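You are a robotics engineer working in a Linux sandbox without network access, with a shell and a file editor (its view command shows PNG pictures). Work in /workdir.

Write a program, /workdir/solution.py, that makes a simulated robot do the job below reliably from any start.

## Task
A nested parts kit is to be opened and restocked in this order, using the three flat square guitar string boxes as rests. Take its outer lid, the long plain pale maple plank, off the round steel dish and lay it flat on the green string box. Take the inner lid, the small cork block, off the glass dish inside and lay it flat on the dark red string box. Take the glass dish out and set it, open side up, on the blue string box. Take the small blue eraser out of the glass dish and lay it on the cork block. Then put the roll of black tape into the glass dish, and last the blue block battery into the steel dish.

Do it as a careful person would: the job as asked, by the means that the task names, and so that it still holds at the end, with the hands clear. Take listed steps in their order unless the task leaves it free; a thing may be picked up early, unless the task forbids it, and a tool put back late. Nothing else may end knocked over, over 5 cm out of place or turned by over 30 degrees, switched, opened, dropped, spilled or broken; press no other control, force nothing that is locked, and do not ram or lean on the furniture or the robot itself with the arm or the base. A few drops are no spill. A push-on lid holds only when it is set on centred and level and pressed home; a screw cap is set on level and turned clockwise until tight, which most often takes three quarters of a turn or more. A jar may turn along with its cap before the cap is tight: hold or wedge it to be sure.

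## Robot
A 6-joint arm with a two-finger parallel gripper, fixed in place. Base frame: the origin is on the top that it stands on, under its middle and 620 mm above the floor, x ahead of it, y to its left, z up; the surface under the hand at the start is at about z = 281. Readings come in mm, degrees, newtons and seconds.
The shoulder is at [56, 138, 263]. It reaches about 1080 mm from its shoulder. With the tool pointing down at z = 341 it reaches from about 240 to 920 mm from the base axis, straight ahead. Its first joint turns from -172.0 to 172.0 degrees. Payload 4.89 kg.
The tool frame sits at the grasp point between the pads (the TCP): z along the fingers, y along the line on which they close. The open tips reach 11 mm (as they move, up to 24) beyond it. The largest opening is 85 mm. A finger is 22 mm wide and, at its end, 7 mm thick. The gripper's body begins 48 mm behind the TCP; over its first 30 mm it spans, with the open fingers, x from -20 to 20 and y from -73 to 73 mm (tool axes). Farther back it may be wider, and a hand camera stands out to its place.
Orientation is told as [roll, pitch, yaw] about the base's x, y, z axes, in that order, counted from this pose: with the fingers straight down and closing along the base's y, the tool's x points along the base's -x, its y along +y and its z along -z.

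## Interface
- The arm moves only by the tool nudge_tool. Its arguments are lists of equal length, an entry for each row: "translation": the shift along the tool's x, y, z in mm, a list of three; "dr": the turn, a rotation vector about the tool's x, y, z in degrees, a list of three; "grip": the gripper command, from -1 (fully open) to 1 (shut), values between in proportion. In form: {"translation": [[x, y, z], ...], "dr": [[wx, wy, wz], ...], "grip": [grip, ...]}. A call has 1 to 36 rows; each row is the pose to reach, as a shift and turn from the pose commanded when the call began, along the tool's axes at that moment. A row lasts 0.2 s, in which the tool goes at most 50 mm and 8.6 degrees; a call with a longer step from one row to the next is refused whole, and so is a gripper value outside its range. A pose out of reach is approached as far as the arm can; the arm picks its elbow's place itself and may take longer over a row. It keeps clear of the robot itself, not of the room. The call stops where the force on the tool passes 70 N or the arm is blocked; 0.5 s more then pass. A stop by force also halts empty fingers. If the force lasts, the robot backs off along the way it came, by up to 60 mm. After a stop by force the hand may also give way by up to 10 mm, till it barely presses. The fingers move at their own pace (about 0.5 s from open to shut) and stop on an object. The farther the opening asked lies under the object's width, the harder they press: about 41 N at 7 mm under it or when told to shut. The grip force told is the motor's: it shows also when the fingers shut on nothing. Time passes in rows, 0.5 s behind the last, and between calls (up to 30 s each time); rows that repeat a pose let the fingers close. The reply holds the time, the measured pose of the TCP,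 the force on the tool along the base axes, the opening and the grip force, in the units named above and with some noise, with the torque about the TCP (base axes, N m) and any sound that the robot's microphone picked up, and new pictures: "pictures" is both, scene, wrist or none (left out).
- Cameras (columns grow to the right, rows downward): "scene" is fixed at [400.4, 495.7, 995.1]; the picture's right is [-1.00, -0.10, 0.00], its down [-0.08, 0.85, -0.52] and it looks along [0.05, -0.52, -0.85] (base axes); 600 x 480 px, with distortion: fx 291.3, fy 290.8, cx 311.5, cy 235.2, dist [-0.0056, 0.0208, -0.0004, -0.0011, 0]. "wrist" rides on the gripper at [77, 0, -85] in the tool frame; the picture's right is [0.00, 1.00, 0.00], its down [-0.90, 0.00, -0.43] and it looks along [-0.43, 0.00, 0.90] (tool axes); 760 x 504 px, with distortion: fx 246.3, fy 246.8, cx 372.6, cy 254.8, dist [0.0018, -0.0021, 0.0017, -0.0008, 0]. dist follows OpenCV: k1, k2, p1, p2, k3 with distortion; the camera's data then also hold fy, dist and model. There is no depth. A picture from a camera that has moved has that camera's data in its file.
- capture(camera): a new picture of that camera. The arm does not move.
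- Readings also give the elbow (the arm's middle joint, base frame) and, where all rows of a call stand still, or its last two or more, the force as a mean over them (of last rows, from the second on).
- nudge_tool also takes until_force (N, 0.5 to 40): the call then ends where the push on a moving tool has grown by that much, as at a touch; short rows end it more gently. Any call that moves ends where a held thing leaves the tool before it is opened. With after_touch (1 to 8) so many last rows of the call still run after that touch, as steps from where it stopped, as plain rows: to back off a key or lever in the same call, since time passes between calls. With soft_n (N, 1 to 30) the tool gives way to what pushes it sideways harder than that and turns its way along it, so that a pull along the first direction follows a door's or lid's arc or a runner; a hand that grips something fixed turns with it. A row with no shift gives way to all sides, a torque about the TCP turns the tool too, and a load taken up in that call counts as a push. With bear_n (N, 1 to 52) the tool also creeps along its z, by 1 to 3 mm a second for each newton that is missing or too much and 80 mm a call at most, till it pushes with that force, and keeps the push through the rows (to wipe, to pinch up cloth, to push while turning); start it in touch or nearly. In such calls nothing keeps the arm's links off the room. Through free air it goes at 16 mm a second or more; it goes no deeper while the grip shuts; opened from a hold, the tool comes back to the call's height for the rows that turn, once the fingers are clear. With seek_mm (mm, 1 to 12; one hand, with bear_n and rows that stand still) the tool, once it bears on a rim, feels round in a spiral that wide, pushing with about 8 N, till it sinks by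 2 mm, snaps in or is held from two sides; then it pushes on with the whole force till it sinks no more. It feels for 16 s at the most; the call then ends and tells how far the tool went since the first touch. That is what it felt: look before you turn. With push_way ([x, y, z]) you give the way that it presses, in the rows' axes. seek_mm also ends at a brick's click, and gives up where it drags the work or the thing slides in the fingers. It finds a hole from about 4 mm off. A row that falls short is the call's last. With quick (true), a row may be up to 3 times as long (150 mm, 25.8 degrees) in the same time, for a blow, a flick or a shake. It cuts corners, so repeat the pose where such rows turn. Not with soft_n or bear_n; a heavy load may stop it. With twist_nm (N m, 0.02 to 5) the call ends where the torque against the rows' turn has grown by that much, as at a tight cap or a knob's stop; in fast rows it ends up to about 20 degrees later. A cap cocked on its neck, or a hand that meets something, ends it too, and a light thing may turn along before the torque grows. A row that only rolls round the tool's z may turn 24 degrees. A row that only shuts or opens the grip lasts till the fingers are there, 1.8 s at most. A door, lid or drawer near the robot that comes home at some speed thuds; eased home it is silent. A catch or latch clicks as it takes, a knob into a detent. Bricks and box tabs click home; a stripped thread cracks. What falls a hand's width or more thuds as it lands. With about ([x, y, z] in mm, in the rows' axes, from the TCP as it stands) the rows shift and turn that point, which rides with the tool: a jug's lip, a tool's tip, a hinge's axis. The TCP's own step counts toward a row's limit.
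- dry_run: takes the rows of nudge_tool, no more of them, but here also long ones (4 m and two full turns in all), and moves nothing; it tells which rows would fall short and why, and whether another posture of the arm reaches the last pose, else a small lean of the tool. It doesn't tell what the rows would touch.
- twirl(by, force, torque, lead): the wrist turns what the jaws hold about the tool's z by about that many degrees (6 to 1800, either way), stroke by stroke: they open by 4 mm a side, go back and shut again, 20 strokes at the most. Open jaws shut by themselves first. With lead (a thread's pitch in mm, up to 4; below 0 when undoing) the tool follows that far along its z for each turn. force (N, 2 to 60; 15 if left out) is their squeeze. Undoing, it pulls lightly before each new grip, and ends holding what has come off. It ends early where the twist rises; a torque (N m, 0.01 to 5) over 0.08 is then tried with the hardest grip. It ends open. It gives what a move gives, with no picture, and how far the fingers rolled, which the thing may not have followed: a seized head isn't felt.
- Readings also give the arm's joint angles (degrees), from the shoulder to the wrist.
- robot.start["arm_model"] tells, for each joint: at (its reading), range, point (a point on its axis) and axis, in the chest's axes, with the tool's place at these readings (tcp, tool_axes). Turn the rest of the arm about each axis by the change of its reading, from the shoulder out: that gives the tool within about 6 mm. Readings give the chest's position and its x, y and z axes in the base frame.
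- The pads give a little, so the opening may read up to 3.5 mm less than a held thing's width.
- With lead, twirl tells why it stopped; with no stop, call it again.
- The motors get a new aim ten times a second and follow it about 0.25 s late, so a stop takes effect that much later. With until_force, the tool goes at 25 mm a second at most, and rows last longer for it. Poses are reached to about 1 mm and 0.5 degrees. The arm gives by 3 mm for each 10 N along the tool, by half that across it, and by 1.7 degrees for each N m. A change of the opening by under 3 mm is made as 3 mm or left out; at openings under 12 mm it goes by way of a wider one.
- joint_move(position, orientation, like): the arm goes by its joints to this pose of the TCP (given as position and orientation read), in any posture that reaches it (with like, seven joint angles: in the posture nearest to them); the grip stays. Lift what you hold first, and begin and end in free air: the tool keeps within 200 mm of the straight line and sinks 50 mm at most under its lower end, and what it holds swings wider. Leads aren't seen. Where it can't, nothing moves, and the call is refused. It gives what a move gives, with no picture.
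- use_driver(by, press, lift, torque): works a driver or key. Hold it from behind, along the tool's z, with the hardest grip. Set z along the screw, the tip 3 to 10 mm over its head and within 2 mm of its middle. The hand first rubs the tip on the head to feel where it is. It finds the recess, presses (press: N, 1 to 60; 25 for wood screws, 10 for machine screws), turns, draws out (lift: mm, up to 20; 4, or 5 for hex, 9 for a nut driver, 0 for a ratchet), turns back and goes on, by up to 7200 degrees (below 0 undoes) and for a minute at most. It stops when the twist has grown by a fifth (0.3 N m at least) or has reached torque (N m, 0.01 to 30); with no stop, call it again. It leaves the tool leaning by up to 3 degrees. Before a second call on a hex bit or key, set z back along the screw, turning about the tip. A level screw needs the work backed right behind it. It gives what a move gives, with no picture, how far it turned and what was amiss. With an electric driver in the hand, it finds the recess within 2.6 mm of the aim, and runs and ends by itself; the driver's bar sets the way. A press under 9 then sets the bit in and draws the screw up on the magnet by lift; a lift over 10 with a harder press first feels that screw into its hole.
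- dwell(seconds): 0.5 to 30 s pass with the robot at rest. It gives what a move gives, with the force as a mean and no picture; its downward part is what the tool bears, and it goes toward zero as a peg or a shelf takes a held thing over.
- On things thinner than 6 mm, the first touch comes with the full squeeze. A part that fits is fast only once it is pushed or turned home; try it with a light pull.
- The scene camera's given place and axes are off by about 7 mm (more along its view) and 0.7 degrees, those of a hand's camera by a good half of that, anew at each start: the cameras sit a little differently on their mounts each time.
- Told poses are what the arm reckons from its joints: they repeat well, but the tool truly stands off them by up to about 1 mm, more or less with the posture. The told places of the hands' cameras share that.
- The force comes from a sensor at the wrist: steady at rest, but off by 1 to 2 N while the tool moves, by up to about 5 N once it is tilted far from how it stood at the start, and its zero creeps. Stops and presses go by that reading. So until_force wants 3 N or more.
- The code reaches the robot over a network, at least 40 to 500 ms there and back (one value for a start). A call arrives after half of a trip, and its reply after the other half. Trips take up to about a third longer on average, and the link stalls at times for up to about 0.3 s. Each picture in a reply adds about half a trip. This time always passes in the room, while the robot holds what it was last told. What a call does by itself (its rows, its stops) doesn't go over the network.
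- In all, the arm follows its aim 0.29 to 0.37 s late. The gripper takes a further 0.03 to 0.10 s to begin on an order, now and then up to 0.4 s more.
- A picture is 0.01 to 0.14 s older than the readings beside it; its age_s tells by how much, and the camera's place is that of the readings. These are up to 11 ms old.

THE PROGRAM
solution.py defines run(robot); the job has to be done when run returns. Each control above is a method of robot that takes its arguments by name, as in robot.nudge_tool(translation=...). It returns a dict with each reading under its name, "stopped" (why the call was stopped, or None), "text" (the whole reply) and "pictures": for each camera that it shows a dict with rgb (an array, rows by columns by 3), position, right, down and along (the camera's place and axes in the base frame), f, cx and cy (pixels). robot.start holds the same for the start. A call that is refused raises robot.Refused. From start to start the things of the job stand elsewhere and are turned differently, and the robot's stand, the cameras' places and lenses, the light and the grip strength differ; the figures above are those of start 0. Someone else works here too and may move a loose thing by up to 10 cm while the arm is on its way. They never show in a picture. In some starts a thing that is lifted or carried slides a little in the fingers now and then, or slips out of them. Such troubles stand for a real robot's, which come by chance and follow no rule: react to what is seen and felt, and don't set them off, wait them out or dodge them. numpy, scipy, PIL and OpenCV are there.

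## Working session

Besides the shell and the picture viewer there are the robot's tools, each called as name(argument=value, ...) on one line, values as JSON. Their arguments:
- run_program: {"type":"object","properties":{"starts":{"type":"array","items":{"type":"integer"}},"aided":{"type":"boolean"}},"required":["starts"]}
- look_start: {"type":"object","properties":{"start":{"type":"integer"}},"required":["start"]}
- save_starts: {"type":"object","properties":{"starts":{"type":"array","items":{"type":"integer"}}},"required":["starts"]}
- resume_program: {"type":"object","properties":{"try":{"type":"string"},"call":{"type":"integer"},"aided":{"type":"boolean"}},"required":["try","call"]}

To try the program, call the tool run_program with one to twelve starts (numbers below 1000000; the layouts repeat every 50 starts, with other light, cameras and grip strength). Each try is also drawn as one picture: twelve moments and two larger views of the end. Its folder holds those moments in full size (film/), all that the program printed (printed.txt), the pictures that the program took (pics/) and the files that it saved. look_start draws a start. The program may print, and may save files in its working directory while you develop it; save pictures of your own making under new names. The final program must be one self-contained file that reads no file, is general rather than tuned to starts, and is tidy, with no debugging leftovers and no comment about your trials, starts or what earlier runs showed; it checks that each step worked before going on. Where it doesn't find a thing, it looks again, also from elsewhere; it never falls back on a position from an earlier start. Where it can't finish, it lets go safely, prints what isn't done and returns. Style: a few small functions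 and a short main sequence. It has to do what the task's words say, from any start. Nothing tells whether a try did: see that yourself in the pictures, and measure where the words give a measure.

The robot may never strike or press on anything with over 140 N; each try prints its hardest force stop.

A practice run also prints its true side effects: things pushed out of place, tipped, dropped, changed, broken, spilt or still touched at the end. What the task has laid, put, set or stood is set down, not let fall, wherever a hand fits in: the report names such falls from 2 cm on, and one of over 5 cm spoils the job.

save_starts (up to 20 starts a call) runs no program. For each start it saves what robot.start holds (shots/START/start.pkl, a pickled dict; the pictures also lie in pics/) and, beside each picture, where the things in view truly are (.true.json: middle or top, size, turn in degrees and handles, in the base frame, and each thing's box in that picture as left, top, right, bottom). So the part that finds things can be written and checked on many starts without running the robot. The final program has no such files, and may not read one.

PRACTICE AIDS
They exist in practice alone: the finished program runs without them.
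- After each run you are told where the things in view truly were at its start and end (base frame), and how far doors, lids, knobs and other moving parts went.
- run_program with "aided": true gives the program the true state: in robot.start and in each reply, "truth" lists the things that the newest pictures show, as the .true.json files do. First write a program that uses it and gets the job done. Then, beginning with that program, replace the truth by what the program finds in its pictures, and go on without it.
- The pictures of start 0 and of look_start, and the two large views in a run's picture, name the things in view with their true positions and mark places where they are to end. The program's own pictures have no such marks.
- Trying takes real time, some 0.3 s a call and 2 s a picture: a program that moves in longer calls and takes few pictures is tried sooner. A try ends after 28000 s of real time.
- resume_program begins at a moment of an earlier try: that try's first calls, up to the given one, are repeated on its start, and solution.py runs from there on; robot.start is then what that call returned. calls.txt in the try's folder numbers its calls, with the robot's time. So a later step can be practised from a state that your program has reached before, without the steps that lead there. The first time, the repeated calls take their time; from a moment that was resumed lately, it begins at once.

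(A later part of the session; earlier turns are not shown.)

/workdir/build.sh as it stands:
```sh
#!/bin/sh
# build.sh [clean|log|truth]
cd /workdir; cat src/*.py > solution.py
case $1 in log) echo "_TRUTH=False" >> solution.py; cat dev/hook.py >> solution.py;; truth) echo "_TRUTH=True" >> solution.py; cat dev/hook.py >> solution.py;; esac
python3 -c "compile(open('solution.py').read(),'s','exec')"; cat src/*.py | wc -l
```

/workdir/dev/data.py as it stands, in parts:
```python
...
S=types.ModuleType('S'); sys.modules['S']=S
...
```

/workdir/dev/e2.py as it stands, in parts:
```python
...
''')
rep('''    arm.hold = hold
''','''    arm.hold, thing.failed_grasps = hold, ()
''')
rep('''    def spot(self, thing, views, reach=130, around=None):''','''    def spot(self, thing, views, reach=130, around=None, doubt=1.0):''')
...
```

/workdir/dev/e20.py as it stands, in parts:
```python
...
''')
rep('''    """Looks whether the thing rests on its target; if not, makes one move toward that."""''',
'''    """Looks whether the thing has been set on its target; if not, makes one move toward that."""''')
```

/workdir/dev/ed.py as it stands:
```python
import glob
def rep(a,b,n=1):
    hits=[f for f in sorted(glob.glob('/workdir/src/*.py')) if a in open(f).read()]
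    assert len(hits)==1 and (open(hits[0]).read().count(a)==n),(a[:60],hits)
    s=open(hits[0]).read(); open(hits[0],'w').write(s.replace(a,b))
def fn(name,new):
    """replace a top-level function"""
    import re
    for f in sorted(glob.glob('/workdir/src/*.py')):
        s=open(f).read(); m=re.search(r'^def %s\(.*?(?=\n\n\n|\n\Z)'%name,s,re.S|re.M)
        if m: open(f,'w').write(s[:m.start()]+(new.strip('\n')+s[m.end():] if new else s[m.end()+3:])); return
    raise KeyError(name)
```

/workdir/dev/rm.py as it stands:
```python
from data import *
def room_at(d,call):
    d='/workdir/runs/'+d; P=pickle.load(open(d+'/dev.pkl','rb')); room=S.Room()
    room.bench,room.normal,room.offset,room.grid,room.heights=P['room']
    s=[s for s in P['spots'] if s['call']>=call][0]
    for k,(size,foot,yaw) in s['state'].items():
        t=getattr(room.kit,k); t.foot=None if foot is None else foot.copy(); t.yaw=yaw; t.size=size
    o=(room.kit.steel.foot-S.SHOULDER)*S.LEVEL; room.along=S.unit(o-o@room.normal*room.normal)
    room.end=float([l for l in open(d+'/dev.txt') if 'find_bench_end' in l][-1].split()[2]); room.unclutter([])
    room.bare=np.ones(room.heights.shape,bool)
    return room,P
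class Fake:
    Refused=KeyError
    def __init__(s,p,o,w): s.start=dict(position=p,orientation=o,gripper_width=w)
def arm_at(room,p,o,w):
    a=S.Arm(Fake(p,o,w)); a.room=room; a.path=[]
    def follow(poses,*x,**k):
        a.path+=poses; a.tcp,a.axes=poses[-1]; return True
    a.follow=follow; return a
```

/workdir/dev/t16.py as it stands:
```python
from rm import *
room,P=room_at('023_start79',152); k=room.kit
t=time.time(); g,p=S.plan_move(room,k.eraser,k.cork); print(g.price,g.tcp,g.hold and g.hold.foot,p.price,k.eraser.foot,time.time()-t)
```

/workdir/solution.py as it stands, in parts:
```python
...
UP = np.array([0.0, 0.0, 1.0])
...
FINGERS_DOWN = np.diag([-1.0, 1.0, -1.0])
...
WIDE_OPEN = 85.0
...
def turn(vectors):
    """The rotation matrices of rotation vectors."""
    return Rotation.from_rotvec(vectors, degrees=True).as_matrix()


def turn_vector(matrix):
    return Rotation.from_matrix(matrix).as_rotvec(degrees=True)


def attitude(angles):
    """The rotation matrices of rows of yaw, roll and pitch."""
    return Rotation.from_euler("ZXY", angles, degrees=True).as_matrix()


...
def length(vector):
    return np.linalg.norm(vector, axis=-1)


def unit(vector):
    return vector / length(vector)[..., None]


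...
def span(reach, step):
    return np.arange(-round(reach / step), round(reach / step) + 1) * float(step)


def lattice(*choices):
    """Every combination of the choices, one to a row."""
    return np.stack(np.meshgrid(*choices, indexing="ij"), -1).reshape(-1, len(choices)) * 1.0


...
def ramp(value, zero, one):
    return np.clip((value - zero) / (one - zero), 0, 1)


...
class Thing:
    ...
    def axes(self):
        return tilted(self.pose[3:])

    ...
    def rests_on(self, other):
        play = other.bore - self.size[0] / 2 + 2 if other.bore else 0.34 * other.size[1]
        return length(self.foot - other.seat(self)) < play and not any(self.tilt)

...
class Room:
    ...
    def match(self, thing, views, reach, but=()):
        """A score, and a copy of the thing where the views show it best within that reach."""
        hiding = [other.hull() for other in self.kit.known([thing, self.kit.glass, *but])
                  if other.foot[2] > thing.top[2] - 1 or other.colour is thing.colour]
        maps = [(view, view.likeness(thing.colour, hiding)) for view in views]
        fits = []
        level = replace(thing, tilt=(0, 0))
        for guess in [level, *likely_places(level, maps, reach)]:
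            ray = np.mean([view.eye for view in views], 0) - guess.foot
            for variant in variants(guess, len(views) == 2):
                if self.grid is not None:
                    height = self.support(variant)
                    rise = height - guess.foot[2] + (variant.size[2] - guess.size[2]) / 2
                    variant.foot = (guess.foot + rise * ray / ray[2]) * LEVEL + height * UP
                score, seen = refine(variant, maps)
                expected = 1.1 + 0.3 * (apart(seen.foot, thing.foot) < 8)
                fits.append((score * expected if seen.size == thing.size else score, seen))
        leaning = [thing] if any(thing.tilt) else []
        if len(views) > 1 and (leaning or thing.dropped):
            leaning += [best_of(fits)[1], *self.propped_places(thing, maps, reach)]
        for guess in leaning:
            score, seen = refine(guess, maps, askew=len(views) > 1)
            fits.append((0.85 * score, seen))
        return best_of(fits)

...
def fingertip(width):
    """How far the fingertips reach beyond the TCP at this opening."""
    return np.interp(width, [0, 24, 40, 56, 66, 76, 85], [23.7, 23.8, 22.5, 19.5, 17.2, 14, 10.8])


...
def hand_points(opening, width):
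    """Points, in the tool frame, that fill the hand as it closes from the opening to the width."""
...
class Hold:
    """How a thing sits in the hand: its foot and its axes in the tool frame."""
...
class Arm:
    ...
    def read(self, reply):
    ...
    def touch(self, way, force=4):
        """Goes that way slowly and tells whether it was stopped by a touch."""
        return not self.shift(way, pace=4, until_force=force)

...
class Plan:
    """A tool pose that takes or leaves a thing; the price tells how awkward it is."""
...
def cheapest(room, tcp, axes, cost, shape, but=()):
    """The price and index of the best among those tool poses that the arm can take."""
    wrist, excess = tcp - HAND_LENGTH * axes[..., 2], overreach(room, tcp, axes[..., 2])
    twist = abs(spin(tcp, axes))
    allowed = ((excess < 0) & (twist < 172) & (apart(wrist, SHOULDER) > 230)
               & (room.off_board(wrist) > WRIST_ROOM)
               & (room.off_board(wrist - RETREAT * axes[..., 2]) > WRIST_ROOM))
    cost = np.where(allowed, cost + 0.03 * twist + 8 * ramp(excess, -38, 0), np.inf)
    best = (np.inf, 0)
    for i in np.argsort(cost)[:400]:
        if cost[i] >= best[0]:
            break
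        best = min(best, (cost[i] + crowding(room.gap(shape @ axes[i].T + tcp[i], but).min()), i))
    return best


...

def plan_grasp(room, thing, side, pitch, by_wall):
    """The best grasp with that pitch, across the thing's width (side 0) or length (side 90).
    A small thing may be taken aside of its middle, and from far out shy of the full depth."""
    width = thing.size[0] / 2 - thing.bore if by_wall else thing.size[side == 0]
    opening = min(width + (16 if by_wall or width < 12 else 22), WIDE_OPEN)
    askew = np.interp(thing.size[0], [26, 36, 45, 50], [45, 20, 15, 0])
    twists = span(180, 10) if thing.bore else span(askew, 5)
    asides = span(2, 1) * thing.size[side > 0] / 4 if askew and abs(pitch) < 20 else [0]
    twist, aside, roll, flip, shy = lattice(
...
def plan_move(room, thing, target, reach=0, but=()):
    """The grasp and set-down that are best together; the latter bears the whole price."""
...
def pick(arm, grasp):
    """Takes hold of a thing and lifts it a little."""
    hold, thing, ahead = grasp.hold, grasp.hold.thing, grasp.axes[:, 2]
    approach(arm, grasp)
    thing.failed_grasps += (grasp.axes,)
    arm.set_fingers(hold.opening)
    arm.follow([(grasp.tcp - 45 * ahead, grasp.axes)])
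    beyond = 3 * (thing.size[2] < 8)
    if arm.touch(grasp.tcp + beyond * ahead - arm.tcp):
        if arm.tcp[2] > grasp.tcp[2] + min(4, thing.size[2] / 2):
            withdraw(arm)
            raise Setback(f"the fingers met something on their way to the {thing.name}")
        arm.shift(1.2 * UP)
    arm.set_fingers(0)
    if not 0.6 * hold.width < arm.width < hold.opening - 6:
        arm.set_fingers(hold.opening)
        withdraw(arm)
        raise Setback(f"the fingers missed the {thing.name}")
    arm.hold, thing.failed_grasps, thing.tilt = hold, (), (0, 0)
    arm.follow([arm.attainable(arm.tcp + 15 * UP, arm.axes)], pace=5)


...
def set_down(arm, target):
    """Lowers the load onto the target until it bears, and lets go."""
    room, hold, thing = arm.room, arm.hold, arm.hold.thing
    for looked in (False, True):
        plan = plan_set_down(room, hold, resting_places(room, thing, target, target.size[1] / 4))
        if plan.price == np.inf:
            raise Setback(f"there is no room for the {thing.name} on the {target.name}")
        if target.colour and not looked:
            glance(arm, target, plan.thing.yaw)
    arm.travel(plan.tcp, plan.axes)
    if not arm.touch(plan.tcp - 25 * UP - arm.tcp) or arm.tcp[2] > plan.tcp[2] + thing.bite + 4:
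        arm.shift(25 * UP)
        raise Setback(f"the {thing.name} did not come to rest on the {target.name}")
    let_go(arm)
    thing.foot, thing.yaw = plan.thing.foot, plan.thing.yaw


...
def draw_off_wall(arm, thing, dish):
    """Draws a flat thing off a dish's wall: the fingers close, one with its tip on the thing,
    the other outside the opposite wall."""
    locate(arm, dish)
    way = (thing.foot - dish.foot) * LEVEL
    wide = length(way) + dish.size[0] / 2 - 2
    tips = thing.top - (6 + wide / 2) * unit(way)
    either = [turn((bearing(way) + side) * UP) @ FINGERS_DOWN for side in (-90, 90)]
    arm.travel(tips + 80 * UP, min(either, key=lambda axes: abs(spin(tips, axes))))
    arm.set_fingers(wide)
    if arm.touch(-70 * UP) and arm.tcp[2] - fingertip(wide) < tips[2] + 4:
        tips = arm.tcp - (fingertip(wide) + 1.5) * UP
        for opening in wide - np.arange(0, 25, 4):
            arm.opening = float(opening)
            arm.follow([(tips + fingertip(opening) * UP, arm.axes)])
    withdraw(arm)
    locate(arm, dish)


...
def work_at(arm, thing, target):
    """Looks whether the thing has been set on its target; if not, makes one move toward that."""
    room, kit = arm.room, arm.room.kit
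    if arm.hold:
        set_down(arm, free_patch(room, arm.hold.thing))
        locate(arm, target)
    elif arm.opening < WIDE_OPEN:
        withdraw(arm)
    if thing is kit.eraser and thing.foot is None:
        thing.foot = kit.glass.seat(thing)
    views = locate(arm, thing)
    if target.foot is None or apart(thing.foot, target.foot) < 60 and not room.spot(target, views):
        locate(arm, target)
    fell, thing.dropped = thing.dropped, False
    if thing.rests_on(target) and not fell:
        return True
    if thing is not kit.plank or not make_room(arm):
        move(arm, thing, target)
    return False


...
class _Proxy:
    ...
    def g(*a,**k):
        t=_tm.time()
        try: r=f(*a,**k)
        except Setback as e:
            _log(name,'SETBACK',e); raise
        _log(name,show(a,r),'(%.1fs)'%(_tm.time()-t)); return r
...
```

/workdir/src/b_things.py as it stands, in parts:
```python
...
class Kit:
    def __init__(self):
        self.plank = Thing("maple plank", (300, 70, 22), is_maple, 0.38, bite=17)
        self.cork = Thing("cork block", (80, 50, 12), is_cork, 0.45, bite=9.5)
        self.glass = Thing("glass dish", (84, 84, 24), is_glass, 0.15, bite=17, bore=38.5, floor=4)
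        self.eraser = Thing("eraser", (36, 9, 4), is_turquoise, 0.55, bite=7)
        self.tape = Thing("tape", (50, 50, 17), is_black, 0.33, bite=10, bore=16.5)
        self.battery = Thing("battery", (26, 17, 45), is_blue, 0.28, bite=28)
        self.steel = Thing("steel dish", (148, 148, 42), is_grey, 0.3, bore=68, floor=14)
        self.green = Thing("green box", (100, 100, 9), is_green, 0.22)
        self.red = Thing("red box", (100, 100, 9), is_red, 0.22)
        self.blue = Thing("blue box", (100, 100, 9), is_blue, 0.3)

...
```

```bash
cd /workdir/dev && cat > e25.py <<'EOF'
from ed import *
rep('''    fell, thing.dropped = thing.dropped, False
    if thing.rests_on(target) and not fell:
''','''    if thing.rests_on(target) and (thing.failed_grasps or not thing.dropped):
''')
rep('''    arm.hold, thing.failed_grasps, thing.tilt = hold, (), (0, 0)
''','''    arm.hold = hold
    thing.failed_grasps, thing.tilt, thing.dropped = (), (0, 0), False
''')
rep('''    """Looks whether the thing has been set on its target; if not, makes one move toward that."""''',
'''    """Looks whether the thing rests on its target; if not, makes one move toward that.
    What has fallen there is taken up again and set down."""''')
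rep('''        leaning = [thing] if any(thing.tilt) else []
        if len(views) > 1 and (leaning or thing.dropped):
''','''        leaning = [thing] if any(thing.tilt) else []
        if thing.dropped and len(views) > 1:
''')
EOF
python3 e25.py; cd .. && ./build.sh log && echo "_ASKEW={'glass dish','eraser','tape','battery'}" >> solution.py && cat dev/askew.py >> solution.py && python3 -c "compile(open('solution.py').read(),'s','exec')"
```

```text
1324
```

run_program(starts=[0,3], aided=true)

```text
start 0: the program ran to its end; ended at 1133 s after 490 calls; force stops 0; side effects: none; picture: runs/028_start0/film.png
truly, at the start (base frame, mm): maple blank middle [680.0, 200.0, 342.0], turned 180.0 degrees; green string box middle [630.0, -80.0, 286.0], turned -71.0 degrees; red string box middle [679.0, 380.0, 286.0], turned 57.0 degrees; glass dish middle [680.0, 200.0, 307.0], turned 180.0 degrees; blue string box middle [516.0, 406.0, 286.0], turned -61.0 degrees; black insulating tape middle [743.0, 39.0, 290.0], turned -18.0 degrees; block battery middle [946.0, 12.0, 305.0], turned 71.0 degrees; steel parts dish middle [680.0, 200.0, 302.0], turned 180.0 degrees; kitchen scale tare button middle [305.0, 86.0, 300.0], slid to -0.0 (shut 0.0, open 2.0); kitchen scale middle [360.0, 0.0, 290.0], turned 180.0 degrees; lab beaker middle [515.0, -70.0, 329.0], turned 180.0 degrees
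truly, at the end (base frame, mm): maple blank middle [634.0, -28.0, 301.0], turned 153.0 degrees; green string box middle [630.0, -39.0, 285.0], turned -70.0 degrees; cork sanding block middle [680.0, 380.0, 296.0], turned -165.0 degrees; red string box middle [679.0, 380.0, 286.0], turned 57.0 degrees; glass dish middle [571.0, 389.0, 302.0], turned -146.0 degrees; blue string box middle [521.0, 405.0, 286.0], turned -61.0 degrees; blue fret eraser middle [681.0, 381.0, 304.0], turned -107.0 degrees; black insulating tape middle [572.0, 385.0, 302.0], turned -114.0 degrees; steel parts dish middle [680.0, 199.0, 302.0], turned -179.0 degrees
truly, parts that move: kitchen scale tare button slides from 0 (shut) to 2 (open) mm: -0 at the start, -0 to -0 on the way, -0 at the end; white jig wire turns from -8 (shut) to 22 (open) degrees: 12 at the start, 12 to 12 on the way, 12 at the end; red pliers handle turns from 0 (shut) to 32 (open) degrees: -0 at the start, -0 to -0 on the way, -0 at the end
Setback: practice: laid askew glass dish.
Setback: the fingers met something on their way to the glass dish.
Setback: practice: laid askew eraser.
Setback: the eraser is out of reach.
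Setback: practice: laid askew tape.
Setback: practice: laid askew battery.
Setback: the battery is out of reach.
Setback: the glass dish is out of reach.
Setback: the glass dish is out of reach.
Setback: the glass dish is out of reach.
Setback: the glass dish is out of reach.
Not done: the glass dish was not seen to rest on the blue box.

start 3: the program ran to its end; ended at 811 s after 352 calls; force stops 0; side effects: none; picture: runs/028_start3/film.png
truly, at the start (base frame, mm): maple blank middle [250.0, -680.0, 342.0], turned 90.0 degrees; green string box middle [89.0, -616.0, 286.0], turned -11.0 degrees; red string box middle [456.0, -724.0, 286.0], turned 66.0 degrees; glass dish middle [250.0, -680.0, 307.0], turned 90.0 degrees; blue string box middle [310.0, -491.0, 286.0], turned -12.0 degrees; black insulating tape middle [207.0, -836.0, 290.0], turned -11.0 degrees; block battery middle [17.0, -848.0, 305.0], turned 17.0 degrees; steel parts dish middle [250.0, -680.0, 302.0], turned 90.0 degrees; kitchen scale tare button middle [136.0, -305.0, 300.0], slid to -0.0 (shut 0.0, open 2.0); kitchen scale middle [50.0, -360.0, 290.0], turned 90.0 degrees; lab beaker middle [-20.0, -515.0, 329.0], turned 90.0 degrees
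truly, at the end (base frame, mm): maple blank middle [91.0, -617.0, 301.0], turned 87.0 degrees; green string box middle [89.0, -616.0, 286.0], turned -11.0 degrees; cork sanding block middle [458.0, -725.0, 296.0], turned 105.0 degrees; red string box middle [456.0, -724.0, 286.0], turned 66.0 degrees; glass dish middle [342.0, -496.0, 302.0], turned 83.0 degrees; blue string box middle [313.0, -492.0, 286.0], turned -12.0 degrees; blue fret eraser middle [459.0, -725.0, 304.0], turned 99.0 degrees; black insulating tape middle [367.0, -435.0, 306.0], turned -24.0 degrees; block battery middle [17.0, -848.0, 305.0], turned 17.0 degrees; steel parts dish middle [250.0, -680.0, 302.0], turned 90.0 degrees; kitchen scale tare button middle [136.0, -305.0, 300.0], slid to -0.0 (shut 0.0, open 2.0); kitchen scale middle [50.0, -360.0, 290.0], turned 90.0 degrees
truly, parts that move: kitchen scale tare button slides from 0 (shut) to 2 (open) mm: -0 at the start, -0 to -0 on the way, -0 at the end; red pliers handle turns from 0 (shut) to 32 (open) degrees: -0 at the start, -0 to -0 on the way, -0 at the end; white jig wire turns from -8 (shut) to 22 (open) degrees: 12 at the start, 12 to 12 on the way, 12 at the end
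Setback: practice: laid askew glass dish.
Setback: practice: laid askew eraser.
Setback: practice: laid askew tape.
Setback: the tape has moved.
Setback: the tape has moved.
Setback: the tape has moved.
Setback: the tape has moved.
Setback: the tape has moved.
Setback: the tape has moved.
Setback: the tape has moved.
Setback: the tape has moved.
Setback: the tape has moved.
Setback: the tape has moved.
Setback: the tape has moved.
Setback: the tape has moved.
Setback: the tape has moved.
Not done: the tape was not seen to rest on the glass dish.
Not done: the battery was not seen to rest on the steel dish.
```

```bash
cd /workdir && f(){ grep -v -E "nudge (3|8 8) |done|work_at|>bench .*none|w 8[45]" | sed -e 's/stopped in row/S/; s/(36, 9, 4)//; s/(84, 84, 24)//; s/(50, 50, 17)//; s/: the force.*//' | cut -c1-125; }; sed -n '/work_at glass dish True/,$p' runs/028_start0/dev.txt | f | grep -v -E "spot (cork|red|maple|green)" | head -64; echo; sed -n '/LAID ASKEW tape/,$p' runs/028_start3/dev.txt | f | head -8
```

```text
[181] spot eraser 2 True 1.07 [545.4 400.7 293.5] 84  err [-0.6 -0.3 -0.5] yaw 1 tilt 0
[181] plan_move eraser>cork block []: none | none (0.4s)
[185] spot glass dish 2 True 0.40 [516.2 404.4 289.5] 0  err [-0.8 -0.6 -0.5] yaw 0 tilt 0
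[188]    nudge 19 4 [505.6, 405.6, 314.2] [0.1, -0.2, 83.0] F [0.9, 0.3, 1.9] w 69.3 S 19
[202] spot glass dish 2 True 0.30 [525.9 403.3 289.5] 0  err [-0.1 -0.7 -0.5] yaw 0 tilt 0
[206] spot eraser 2 True 1.07 [553.9 398.9 293.5] 82  err [-1.1 -0.1 -0.5] yaw 0 tilt 0
[206] plan_move eraser>cork block []: none | none (0.4s)
[210] spot glass dish 2 True 0.39 [525.9 402.9 289.5] 0  err [-0.1 -1.1 -0.5] yaw 0 tilt 0
[213]    nudge 19 4 [514.3, 404.6, 314.2] [-0.3, 0.0, 82.0] F [0.8, 0.4, 2.3] w 67.9 S 18
[227] spot glass dish 2 True 0.28 [534.5 401.6 289.5] 0  err [-0.5 -1.4 -0.5] yaw 0 tilt 0
[231] spot eraser 2 True 1.07 [562.5 396.9 293.5] 81  err [-0.5 -0.1 -0.5] yaw 1 tilt 0
[231] plan_move eraser>cork block []: none | none (0.5s)
[235] spot glass dish 2 True 0.37 [534.6 401.6 289.5] 0  err [-0.4 -1.4 -0.5] yaw 0 tilt 0
[238]    nudge 19 4 [524.1, 403.2, 314.0] [-0.3, 0.0, 80.5] F [-0.8, 0.4, 2.5] w 67.9 S 19
[252] spot glass dish 2 True 0.28 [544.  400.1 289.5] 0  err [-1.  -0.9 -0.5] yaw 0 tilt 0
[256] spot eraser 2 True 1.07 [571.6 394.2 293.5] 79  err [-0.4 -0.8 -0.5] yaw 1 tilt 0
[256] plan_move eraser>cork block []: none | none (0.4s)
[260] spot glass dish 2 True 0.37 [544.1 400.1 289.5] 0  err [-0.9 -0.9 -0.5] yaw 0 tilt 0
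[263]    nudge 19 4 [533.1, 402.6, 314.6] [0.1, -0.2, 77.8] F [0.0, -0.2, 2.6] w 67.9 S 19
[277] spot glass dish 2 True 0.27 [553.  398.3 289.5] 0  err [-1.  -0.7 -0.5] yaw 0 tilt 0
[281] spot eraser 2 True 1.38 [569.7 394.6 293.5] 78  err [-0.3 -0.4 -0.5] yaw 0 tilt 180
[281] plan_move eraser>cork block []: none | none (0.4s)
[285] spot glass dish 2 True 0.36 [553.  398.3 289.5] 0  err [-1.  -0.7 -0.5] yaw 0 tilt 0
[288]    nudge 19 4 [536.0, 401.6, 317.0] [-0.2, 0.0, 77.7] F [0.1, -0.5, 2.6] w 57.1 S 18
[302] spot glass dish 2 True 0.27 [560.8 396.5 289.5] 0  err [-1.2 -0.5 -0.5] yaw 0 tilt 0
[306] spot eraser 2 True 1.36 [576.9 392.6 293.5] 78  err [-1.1 -0.4 -0.5] yaw 1 tilt 180
[306] plan_move eraser>cork block []: none | none (0.4s)
[310] spot glass dish 2 True 0.34 [561.2 396.1 289.5] 0  err [-0.8 -0.9 -0.5] yaw 0 tilt 0
[313]    nudge 19 4 [543.9, 400.3, 317.0] [-0.2, -0.3, 77.5] F [-0.2, -0.4, 3.7] w 56.3 S 18
[327] spot glass dish 2 True 0.27 [569.6 394.1 289.5] 0  err [-1.4 -0.9 -0.5] yaw 0 tilt 0
[331] spot eraser 2 True 1.37 [573.8 392.9 293.5] 77  err [-1.2 -1.1 -0.5] yaw -0 tilt 0
[331] plan_move eraser>cork block []: 14 [573.8 392.9 318.3] lean 0 spin -51  | 16 [679.7 379.  326.3] lean 0 spin -56 -> [67
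[333] spot eraser 1 True 1.26 [573.7 393.3 293.5] 76  err [-1.3 -0.7 -0.5] yaw -1 tilt 0
[336]    nudge 14 4 [573.6, 392.7, 317.5] [0.0, -0.1, 76.5] F [1.0, 0.1, 2.5] w 25.2 S 14
[341]    nudge 19 4 [674.9, 350.7, 326.1] [-0.1, -0.2, 76.5] F [1.6, -0.3, 1.7] w 8.7 S 8
[345] LAID ASKEW eraser
[349] spot eraser 2 True 0.83 [677.7 343.4 297.3] -94  err [-1.3  0.4  7.3] yaw 10 tilt 24 BAD
[349] plan_move eraser>cork block []: none | none (0.4s)
[353] spot eraser 2 True 0.82 [677.8 343.1 296.5] -99  err [-1.2  0.1  6.5] yaw 5 tilt 24 BAD
[353] plan_move eraser>cork block []: 64 [686.2 334.6 320.7] lean 25 spin -71  | 65 [680.2 382.8 328. ] lean 12 spin -56 -> [
[355] spot eraser 1 True 0.92 [679.6 340.1 301.5] 83  err [ 0.6 -2.9 11.5] yaw 7 tilt 24 BAD
[358]    nudge 13 4 [685.5, 334.4, 320.4] [22.3, -12.5, 76.0] F [1.8, -0.5, 1.4] w 25.5 S 13
[365]    nudge 13 4 [681.4, 384.2, 328.9] [0.1, 11.8, 71.1] F [1.4, 0.7, 3.0] w 9.6 S 7
[373] spot eraser 2 True 1.35 [680.1 380.  301.5] 73  err [-0.9 -1.  -0.5] yaw 0 tilt 0
[377] spot tape 2 True 1.03 [742.5  38.1 280.5] 45  err [-0.5 -0.9 -0.5] yaw 0 tilt 0
[377] plan_move tape>glass dish []: 0 [744.3  58.7 311.3] lean 0 spin -1  | 72 [561.3 407.9 324.3] lean 0 spin -3 -> [571.7 3
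[379] spot tape 1 True 0.77 [743.6  37.7 280.5] 0  err [ 0.6 -1.3 -0.5] yaw 0 tilt 0
[382]    nudge 13 4 [744.5, 58.5, 310.7] [-0.1, 0.0, -4.9] F [1.1, 0.0, 1.7] w 24.9  
[386]    nudge 19 4 [542.5, 452.3, 344.0] [0.1, 0.1, -5.4] F [0.4, 0.2, 2.1] w 13.3 S 9
[390] LAID ASKEW tape
[394] spot tape 2 True 0.56 [546.3 431.3 307.7] 128  err [ 1.3 -6.7 24.7] yaw 0 tilt 47 BAD
[394] spot glass dish 2 True 0.28 [569.8 393.5 289.5] 0  err [-1.2 -1.5 -0.5] yaw 0 tilt 0
[394] plan_move tape>glass dish []: 14 [517.5 444.  327.3] lean 45 spin -53  | 89 [554.8 399.4 324.3] lean 0 spin -41 -> [574
[396] spot tape 1 True 0.57 [551.7 432.6 289.5] 128  err [ 6.7 -5.4  6.5] yaw 0 tilt 47 BAD
[399]    nudge 13 4 [518.3, 443.6, 327.4] [-7.9, 44.7, 104.5] F [1.0, 3.1, 2.4] w 24.1  
[403] spot glass dish 1 True 0.38 [570.7 388.2 289.5] 0  err [-0.3 -0.8 -0.5] yaw 0 tilt 0
[405]    nudge 19 4 [563.5, 401.6, 327.9] [-0.1, -0.1, 29.5] F [0.8, 0.4, 2.6] w 12.5 S 13
[413] spot tape 2 True 0.80 [571.7 385.4 293.5] 119  err [-0.3  0.4 -0.5] yaw 0 tilt 0
[413] spot glass dish 2 True 0.39 [570.4 388.7 289.5] 0  err [-0.6 -0.3 -0.5] yaw 0 tilt 0
[417] spot battery 2 True 0.89 [946.5  11.2 280.5] 73 (26, 17, 45) err [ 0.5 -0.8 -0.5] yaw 2 tilt 0
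[417] plan_move battery>steel dish []: 12 [942.5  12.4 318. ] lean 30 spin 9  | 13 [674.8 198.  332. ] lean 30 spin 8 -> [678
[419] spot battery 1 True 0.99 [946.8  11.1 280.5] 68 (26, 17, 45) err [ 0.8 -0.9 -0.5] yaw -3 tilt 0
[422]    nudge 13 4 [942.6, 12.1, 318.1] [-0.1, -29.9, -16.6] F [-0.1, 0.8, 1.1] w 48.1  
[426]    nudge 19 4 [636.3, 263.7, 360.1] [0.1, -29.7, -16.5] F [0.2, 0.3, 2.1] w 26.4 S 13

[272] LAID ASKEW tape
[276] spot tape 2 True 0.59 [ 364.7 -442.   304.3] 53  err [-2.3 -7.  34.3] yaw 0 tilt 90 BAD
[276] spot glass dish 2 True 0.36 [ 343.8 -495.3  289.4] 0  err [ 1.8  0.7 -0.6] yaw 0 tilt 0
[276] plan_move tape>glass dish []: none | none (5.4s)
[276] plan_move tape>bench []: 11 [ 373.6 -417.4  311. ] lean 65 spin -128  | 13 [ 379.9 -386.3  306.7] lean 24 spin 2 -> [ 3
[279] spot tape 1 True 0.45 [ 365.2 -455.5  280.4] 98  err [ -1.8 -20.5  10.4] yaw 0 tilt 90 BAD
[279] pick SETBACK the tape has moved
[283] spot tape 2 True 0.57 [ 364.1 -440.8  302.4] 68  err [-2.9 -5.8 32.4] yaw 0 tilt 90 BAD
```

```bash
cd /workdir/dev && cat > e26.py <<'EOF'
from ed import *
fn('plan_grasp','''
def grasp_choices(thing, side, pitch, by_wall):
    """Rows of ways to stray from the plain grasp: twisted, rolled, shifted along or across
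    a small thing, and from far out shy of the full depth."""
    small, steep = thing.size[0] < 50, abs(pitch) < 20
    askew = small * np.interp(thing.size[0], [26, 36], [45, 20])
    return lattice(span(180, 10) if thing.bore else span(askew, 5),
                   [0] if by_wall else span(12, 6),
                   span(2, 1) * thing.size[side > 0] / 4 if small and steep else [0],
                   [0, -4.5, 4.5] if small and steep else [0],
                   np.arange(0, 0.8, 0.08) if abs(pitch) > 45 else [0], [0, 180])


def plan_grasp(room, thing, side, pitch, by_wall):
    """The best grasp with that pitch, across the thing's width (side 0) or length (side 90)."""
    width = thing.size[0] / 2 - thing.bore if by_wall else thing.size[side == 0]
    opening = min(width + (16 if by_wall or width < 12 else 22), WIDE_OPEN)
    twist, roll, along, across, shy, flip = grasp_choices(thing, side, pitch, by_wall).T
    jaws = thing.axes @ attitude(np.c_[side + twist, roll, 0 * roll])
    tool = turn([0, pitch, 0]) @ turn(flip[:, None] * UP) @ FINGERS_DOWN
    corner, slant = 11 * abs(np.sin(np.radians(pitch))), abs(np.sin(np.radians(roll)))
    rise = np.maximum(thing.size[2] - thing.bite,
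                      min(3, thing.size[2] / 4) + corner + (opening / 2 + 7) * slant)
    depth = thing.size[2] - rise + corner / 2 - slant * width / 2
    wall = np.full(len(rise), by_wall * (thing.bore + width / 2))
    tips = np.c_[along + tool[:, 0, 2] * depth / 2, wall, rise]
    tcp = tips - (fingertip(width) + shy * depth)[:, None] * tool[..., 2]
    cost = (abs(twist) * (not thing.bore) + 2 * abs(roll) + abs(pitch) * (2 if by_wall else 0.3)
            + 3 * abs(along) + 8 * abs(across) + 20 * shy + 100 * shy ** 2 + side / 30)
    cost[depth < 0.6 * min(thing.bite, thing.size[2] - 1)] = np.inf
    for failed in thing.failed_grasps:
        cost += 20 * ramp(length(turn_vector(failed.T @ jaws @ tool)), 30, 0)
    pivot = (rise + thing.size[2])[:, None] / 2 * UP
    places = (thing.foot + pivot @ thing.axes.T + across[:, None] * jaws[..., 1]
              + np.einsum("nij,nj->ni", jaws, tcp - pivot))
    price, i = cheapest(room, places, jaws @ tool, cost, hand_points(opening, width), [thing])
    opening += 0 if thing.bore else 0.15 * abs(twist[i])
    hold = Hold(thing, -tcp[i] @ tool[i], tool[i].T @ turn(-side * UP), width, opening)
    return Plan(price, places[i], jaws[i] @ tool[i], hold)
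''')
rep("np.argsort(cost)[:400]","np.argsort(cost)[:1400]")
rep('''            fits.append((0.85 * score, seen))
''','''            fits.append((score * (0.85 if len(views) > 1 else 1.3), seen))
''')
rep('''            arm.follow([(tips + fingertip(opening) * UP, arm.axes)])
''','''            drawn = (wide - opening) / 2 * unit(way)
            arm.follow([(tips - drawn + fingertip(opening) * UP, arm.axes)])
''')
EOF
python3 e26.py; cd .. && ./build.sh log && cd dev && python3 t16.py && cat > t17.py <<'EOF'
from rm import *
room,P=room_at('028_start0',285); k=room.kit
t=time.time(); g,p=S.plan_move(room,k.eraser,k.cork); print(g.price,g.tcp,g.hold and g.hold.foot,p.price,k.eraser.foot,time.time()-t)
for r,c in (('025_start79',192),('020_start25',177),('025_start34',176)):
    room,P=room_at(r,c); k=room.kit
    t=time.time(); g,p=S.plan_move(room,k.battery,k.steel); print(g.price,g.tcp,p.price,p.tcp,time.time()-t)
EOF
python3 t17.py; cd ..; echo "_ASKEW={'glass dish','eraser','tape','battery'}" >> solution.py && cat dev/askew.py >> solution.py && python3 -c "compile(open('solution.py').read(),'s','exec')"
```

```text
1332
80.52644942178009 [771.7 415.5 305.5] [18.   0.  24.7] 81.14598884785461 [754.9 409.  280.7] 0.8651344776153564
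114.05915410305448 [565.4 399.4 320. ] [-0.9  0.  26.9] 115.66468251496885 [569.7 394.6 293.5] 1.022068977355957
117.81887866612489 [1086.7   -9.   322.9] 120.90945047784095 [682.1 220.3 337. ] 0.20077157020568848
inf None inf None 0.18648505210876465
68.12377179401936 [1084.2  191.7  319.5] 72.73583670128463 [665.1 189.  333.5] 0.40172672271728516
```

run_program(starts=[0,3], aided=true)

```text
start 0: the program ran to its end; ended at 822 s after 356 calls; force stops 0; side effects: none; picture: runs/029_start0/film.png
truly, at the start (base frame, mm): maple blank middle [680.0, 200.0, 342.0], turned 180.0 degrees; green string box middle [630.0, -80.0, 286.0], turned -71.0 degrees; red string box middle [679.0, 380.0, 286.0], turned 57.0 degrees; glass dish middle [680.0, 200.0, 307.0], turned 180.0 degrees; blue string box middle [516.0, 406.0, 286.0], turned -61.0 degrees; black insulating tape middle [743.0, 39.0, 290.0], turned -18.0 degrees; block battery middle [946.0, 12.0, 305.0], turned 71.0 degrees; steel parts dish middle [680.0, 200.0, 302.0], turned 180.0 degrees; kitchen scale tare button middle [305.0, 86.0, 300.0], slid to -0.0 (shut 0.0, open 2.0); kitchen scale middle [360.0, 0.0, 290.0], turned 180.0 degrees; lab beaker middle [515.0, -70.0, 329.0], turned 180.0 degrees
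truly, at the end (base frame, mm): maple blank middle [634.0, -30.0, 301.0], turned 153.0 degrees; green string box middle [629.0, -40.0, 285.0], turned -70.0 degrees; cork sanding block middle [680.0, 380.0, 296.0], turned -165.0 degrees; red string box middle [680.0, 380.0, 286.0], turned 57.0 degrees; glass dish middle [514.0, 402.0, 302.0], turned -155.0 degrees; blue string box middle [516.0, 408.0, 286.0], turned -61.0 degrees; blue fret eraser middle [679.0, 379.0, 304.0], turned -170.0 degrees; black insulating tape middle [576.0, 319.0, 290.0], turned -13.0 degrees; block battery middle [946.0, 12.0, 305.0], turned 71.0 degrees; steel parts dish middle [680.0, 200.0, 302.0], turned -180.0 degrees; kitchen scale tare button middle [305.0, 86.0, 300.0], slid to -0.0 (shut 0.0, open 2.0); kitchen scale middle [360.0, 0.0, 290.0], turned 180.0 degrees
truly, parts that move: kitchen scale tare button slides from 0 (shut) to 2 (open) mm: -0 at the start, -0 to -0 on the way, -0 at the end; white jig wire turns from -8 (shut) to 22 (open) degrees: 12 at the start, 12 to 12 on the way, 12 at the end; red pliers handle turns from 0 (shut) to 32 (open) degrees: -0 at the start, -0 to -0 on the way, -0 at the end
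Setback: practice: laid askew glass dish.
Setback: practice: laid askew eraser.
Setback: practice: laid askew tape.
Setback: the tape did not come to rest on the glass dish.
Setback: the tape did not come to rest on the bench.
Setback: the tape did not come to rest on the bench.
Setback: the tape did not come to rest on the bench.
Setback: the tape did not come to rest on the bench.
Setback: the tape did not come to rest on the bench.
Setback: the tape did not come to rest on the bench.
Setback: the tape did not come to rest on the bench.
Setback: the tape did not come to rest on the bench.
Setback: the tape did not come to rest on the bench.
Setback: the tape did not come to rest on the bench.
Setback: the tape did not come to rest on the bench.
Setback: the tape did not come to rest on the bench.
Setback: the tape did not come to rest on the bench.
Not done: the tape was not seen to rest on the glass dish.
Not done: the battery was not seen to rest on the steel dish.

start 3: the program ran to its end; ended at 861 s after 417 calls; force stops 0; side effects: none; picture: runs/029_start3/film.png
truly, at the start (base frame, mm): maple blank middle [250.0, -680.0, 342.0], turned 90.0 degrees; green string box middle [89.0, -616.0, 286.0], turned -11.0 degrees; red string box middle [456.0, -724.0, 286.0], turned 66.0 degrees; glass dish middle [250.0, -680.0, 307.0], turned 90.0 degrees; blue string box middle [310.0, -491.0, 286.0], turned -12.0 degrees; black insulating tape middle [207.0, -836.0, 290.0], turned -11.0 degrees; block battery middle [17.0, -848.0, 305.0], turned 17.0 degrees; steel parts dish middle [250.0, -680.0, 302.0], turned 90.0 degrees; kitchen scale tare button middle [136.0, -305.0, 300.0], slid to -0.0 (shut 0.0, open 2.0); kitchen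 scale middle [50.0, -360.0, 290.0], turned 90.0 degrees; lab beaker middle [-20.0, -515.0, 329.0], turned 90.0 degrees
truly, at the end (base frame, mm): maple blank middle [90.0, -617.0, 301.0], turned 87.0 degrees; green string box middle [89.0, -616.0, 286.0], turned -11.0 degrees; cork sanding block middle [459.0, -731.0, 296.0], turned 103.0 degrees; red string box middle [457.0, -730.0, 286.0], turned 65.0 degrees; glass dish middle [315.0, -491.0, 302.0], turned 127.0 degrees; blue string box middle [309.0, -493.0, 286.0], turned -12.0 degrees; blue fret eraser middle [458.0, -731.0, 304.0], turned 115.0 degrees; black insulating tape middle [311.0, -491.0, 303.0], turned 3.0 degrees; block battery middle [251.0, -681.0, 304.0], turned 36.0 degrees; steel parts dish middle [250.0, -680.0, 302.0], turned 90.0 degrees; lab beaker middle [-20.0, -515.0, 329.0], turned 90.0 degrees; kitchen scale tare button middle [136.0, -305.0, 300.0], slid to -0.0 (shut 0.0, open 2.0); kitchen scale middle [50.0, -360.0, 290.0], turned 90.0 degrees; yellow polishing cloth middle [347.0, -907.0, 283.0], its own corners [[437.0, -966.0, 282.0], [408.0, -814.0, 283.0], [260.0, -853.0, 284.0], [288.0, -999.0, 283.0]], 97% lying open
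truly, parts that move: kitchen scale tare button slides from 0 (shut) to 2 (open) mm: -0 at the start, -0 to -0 on the way, -0 at the end; red pliers handle turns from 0 (shut) to 32 (open) degrees: -0 at the start, -0 to -0 on the way, -0 at the end; white jig wire turns from -8 (shut) to 22 (open) degrees: 12 at the start, 12 to 12 on the way, 12 at the end
Setback: practice: laid askew glass dish.
Setback: practice: laid askew eraser.
Setback: practice: laid askew tape.
Setback: practice: laid askew battery.
Setback: the battery slipped out of the fingers.
```

```bash
cd /workdir && f(){ grep -v -E "nudge 8 8 |done|work_at|>bench .*none|w 8[45]" | sed -e 's/stopped in row/S/; s/(36, 9, 4)//; s/(84, 84, 24)//; s/(50, 50, 17)//; s/: the force.*//' | cut -c1-165; }; sed -n '/LAID ASKEW tape/,$p' runs/029_start0/dev.txt | f | head -18; sed -n '/LAID ASKEW battery/,$p' runs/029_start3/dev.txt | f | head -16
```

```text
[295] LAID ASKEW tape
[299] spot tape 2 True 0.61 [551.6 447.7 297.3] 45  err [-4.4 -5.3 23.3] yaw 0 tilt 45 BAD
[299] spot glass dish 2 True 0.35 [515.2 402.9 289.5] 0  err [-0.8 -0.1 -0.5] yaw 0 tilt 0
[299] plan_move tape>glass dish []: 32 [548.  477.2 319. ] lean 35 spin -6  | 102 [502.  410.7 323.7] lean 12 spin -16 -> [519.4 398.7 293.5] 45 (6.6s)
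[301] spot tape 1 True 0.95 [551.1 447.  297.3] 45  err [-4.9 -6.  23.3] yaw 0 tilt 45 BAD
[302]    nudge 3  [530.5, 471.0, 400.5] [-5.8, 34.2, 43.7] F [1.6, 1.8, 1.8] w 24.4  
[303]    nudge 3  [551.4, 487.2, 370.0] [-6.2, 33.8, 43.5] F [1.3, 1.5, 2.9] w 24.4  
[304]    nudge 15 4 [548.0, 477.6, 319.6] [-6.2, 33.8, 43.5] F [1.1, 0.5, 3.5] w 24.4  
[305]    nudge 3  [548.0, 477.9, 320.9] [-6.2, 33.9, 44.0] F [-0.3, 1.7, 6.1] w 13.3  
[308] spot glass dish 1 True 0.46 [513.4 401.4 289.5] 0  err [-0.6 -0.6 -0.5] yaw 0 tilt 0
[310]    nudge 19 4 [502.4, 409.2, 340.2] [-0.1, -11.8, 42.0] F [0.4, -1.1, 2.3] w 12.8 S 10
[311]    nudge 3  [502.2, 409.0, 364.8] [-0.1, -11.8, 42.0] F [0.0, -0.6, 0.6] w 12.8  
[311] set_down SETBACK the tape did not come to rest on the glass dish
[313]    nudge 19 4 [546.8, 325.9, 327.7] [0.2, -12.3, 26.9] F [0.6, -0.8, 1.3] w 12.8 S 10
[314]    nudge 3  [546.4, 325.9, 352.5] [0.2, -12.3, 26.9] F [0.3, -1.3, 0.1] w 12.8  
[314] set_down SETBACK the tape did not come to rest on the bench
[316]    nudge 14 4 [546.5, 326.2, 327.4] [0.0, -11.6, 26.9] F [0.5, -0.3, 1.6] w 12.8 S 4
[317]    nudge 3  [546.6, 326.2, 352.3] [0.0, -11.6, 26.9] F [0.5, -0.8, -0.1] w 12.8  
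[354] LAID ASKEW battery
[358] spot battery 2 True 0.78 [ 337.8 -731.7  280.3] 127 (45, 26, 17) err [ 0.8  1.3 -0.7] yaw 90 tilt 90
[358] plan_move battery>steel dish []: 12 [ 337.8 -731.7  307. ] lean 0 spin -31  | 13 [ 251.1 -679.2  321. ] lean 0 spin -32 -> [ 251.1 -679.2  294.3] 127 (1.1s)
[360] spot battery 1 True 0.63 [ 339.5 -732.7  280.3] 126 (45, 26, 17) err [ 2.5  0.3 -0.7] yaw 89 tilt 90
[361]    nudge 3  [338.7, -731.9, 407.7] [-0.1, -0.2, -48.2] F [0.1, -0.2, 0.7] w 49.2  
[362]    nudge 3  [338.0, -731.1, 351.9] [0.1, 0.0, -48.2] F [-0.1, 0.1, 0.2] w 49.2  
[363]    nudge 13 4 [337.1, -731.7, 306.8] [0.1, 0.0, -48.2] F [0.1, 0.0, -0.1] w 49.2  
[364]    nudge 3  [337.1, -731.8, 307.0] [0.0, 0.0, -48.2] F [0.0, -0.2, 0.2] w 26.4  
[366]    nudge 8  [266.8, -752.5, 416.5] [0.1, -0.1, -78.3] F [0.4, 0.4, 0.7] w 0.0 S 8: the held thing left the tool; the commanded pose is now the measured one {'h
[366] set_down SETBACK the battery slipped out of the fingers
[373] spot battery 2 True 0.80 [ 280.1 -800.1  280.3] 307 (45, 26, 17) err [ 1.1  1.9 -0.7] yaw -90 tilt 90
[377] spot battery 2 True 0.83 [ 279.6 -799.5  280.3] 487 (45, 26, 17) err [ 0.6  2.5 -0.7] yaw 90 tilt 90
[377] plan_move battery>steel dish []: 2 [ 279.6 -799.5  307. ] lean 0 spin -31  | 3 [ 251.1 -679.2  321. ] lean 0 spin -17 -> [ 251.1 -679.2  294.3] 472 (0.6s)
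[379] spot battery 1 True 0.74 [ 282.3 -802.1  280.3] 487 (45, 26, 17) err [ 3.3 -0.1 -0.7] yaw 90 tilt 90
[380]    nudge 3  [277.9, -791.6, 406.1] [-0.1, 0.4, -53.0] F [0.1, -0.4, -0.1] w 48.5  
[381]    nudge 3  [279.3, -799.3, 352.2] [-0.1, -0.3, -53.0] F [-0.6, 0.0, 0.7] w 48.5  
```

```bash
cd /workdir/dev && cat > e27.py <<'EOF'
from ed import *
rep('''    if not arm.touch(plan.tcp - 25 * UP - arm.tcp) or arm.tcp[2] > plan.tcp[2] + thing.bite + 4:
''','''    touched = arm.touch(plan.tcp - 25 * UP - arm.tcp)
    if not touched or target.colour and arm.tcp[2] > plan.tcp[2] + thing.bite + 4:
''')
EOF
python3 e27.py; cd .. && ./build.sh log; echo "_ASKEW={'maple plank','cork block','tape'}" >> solution.py && cat dev/askew.py >> solution.py && python3 -c "compile(open('solution.py').read(),'s','exec')"
```

```text
1333
```

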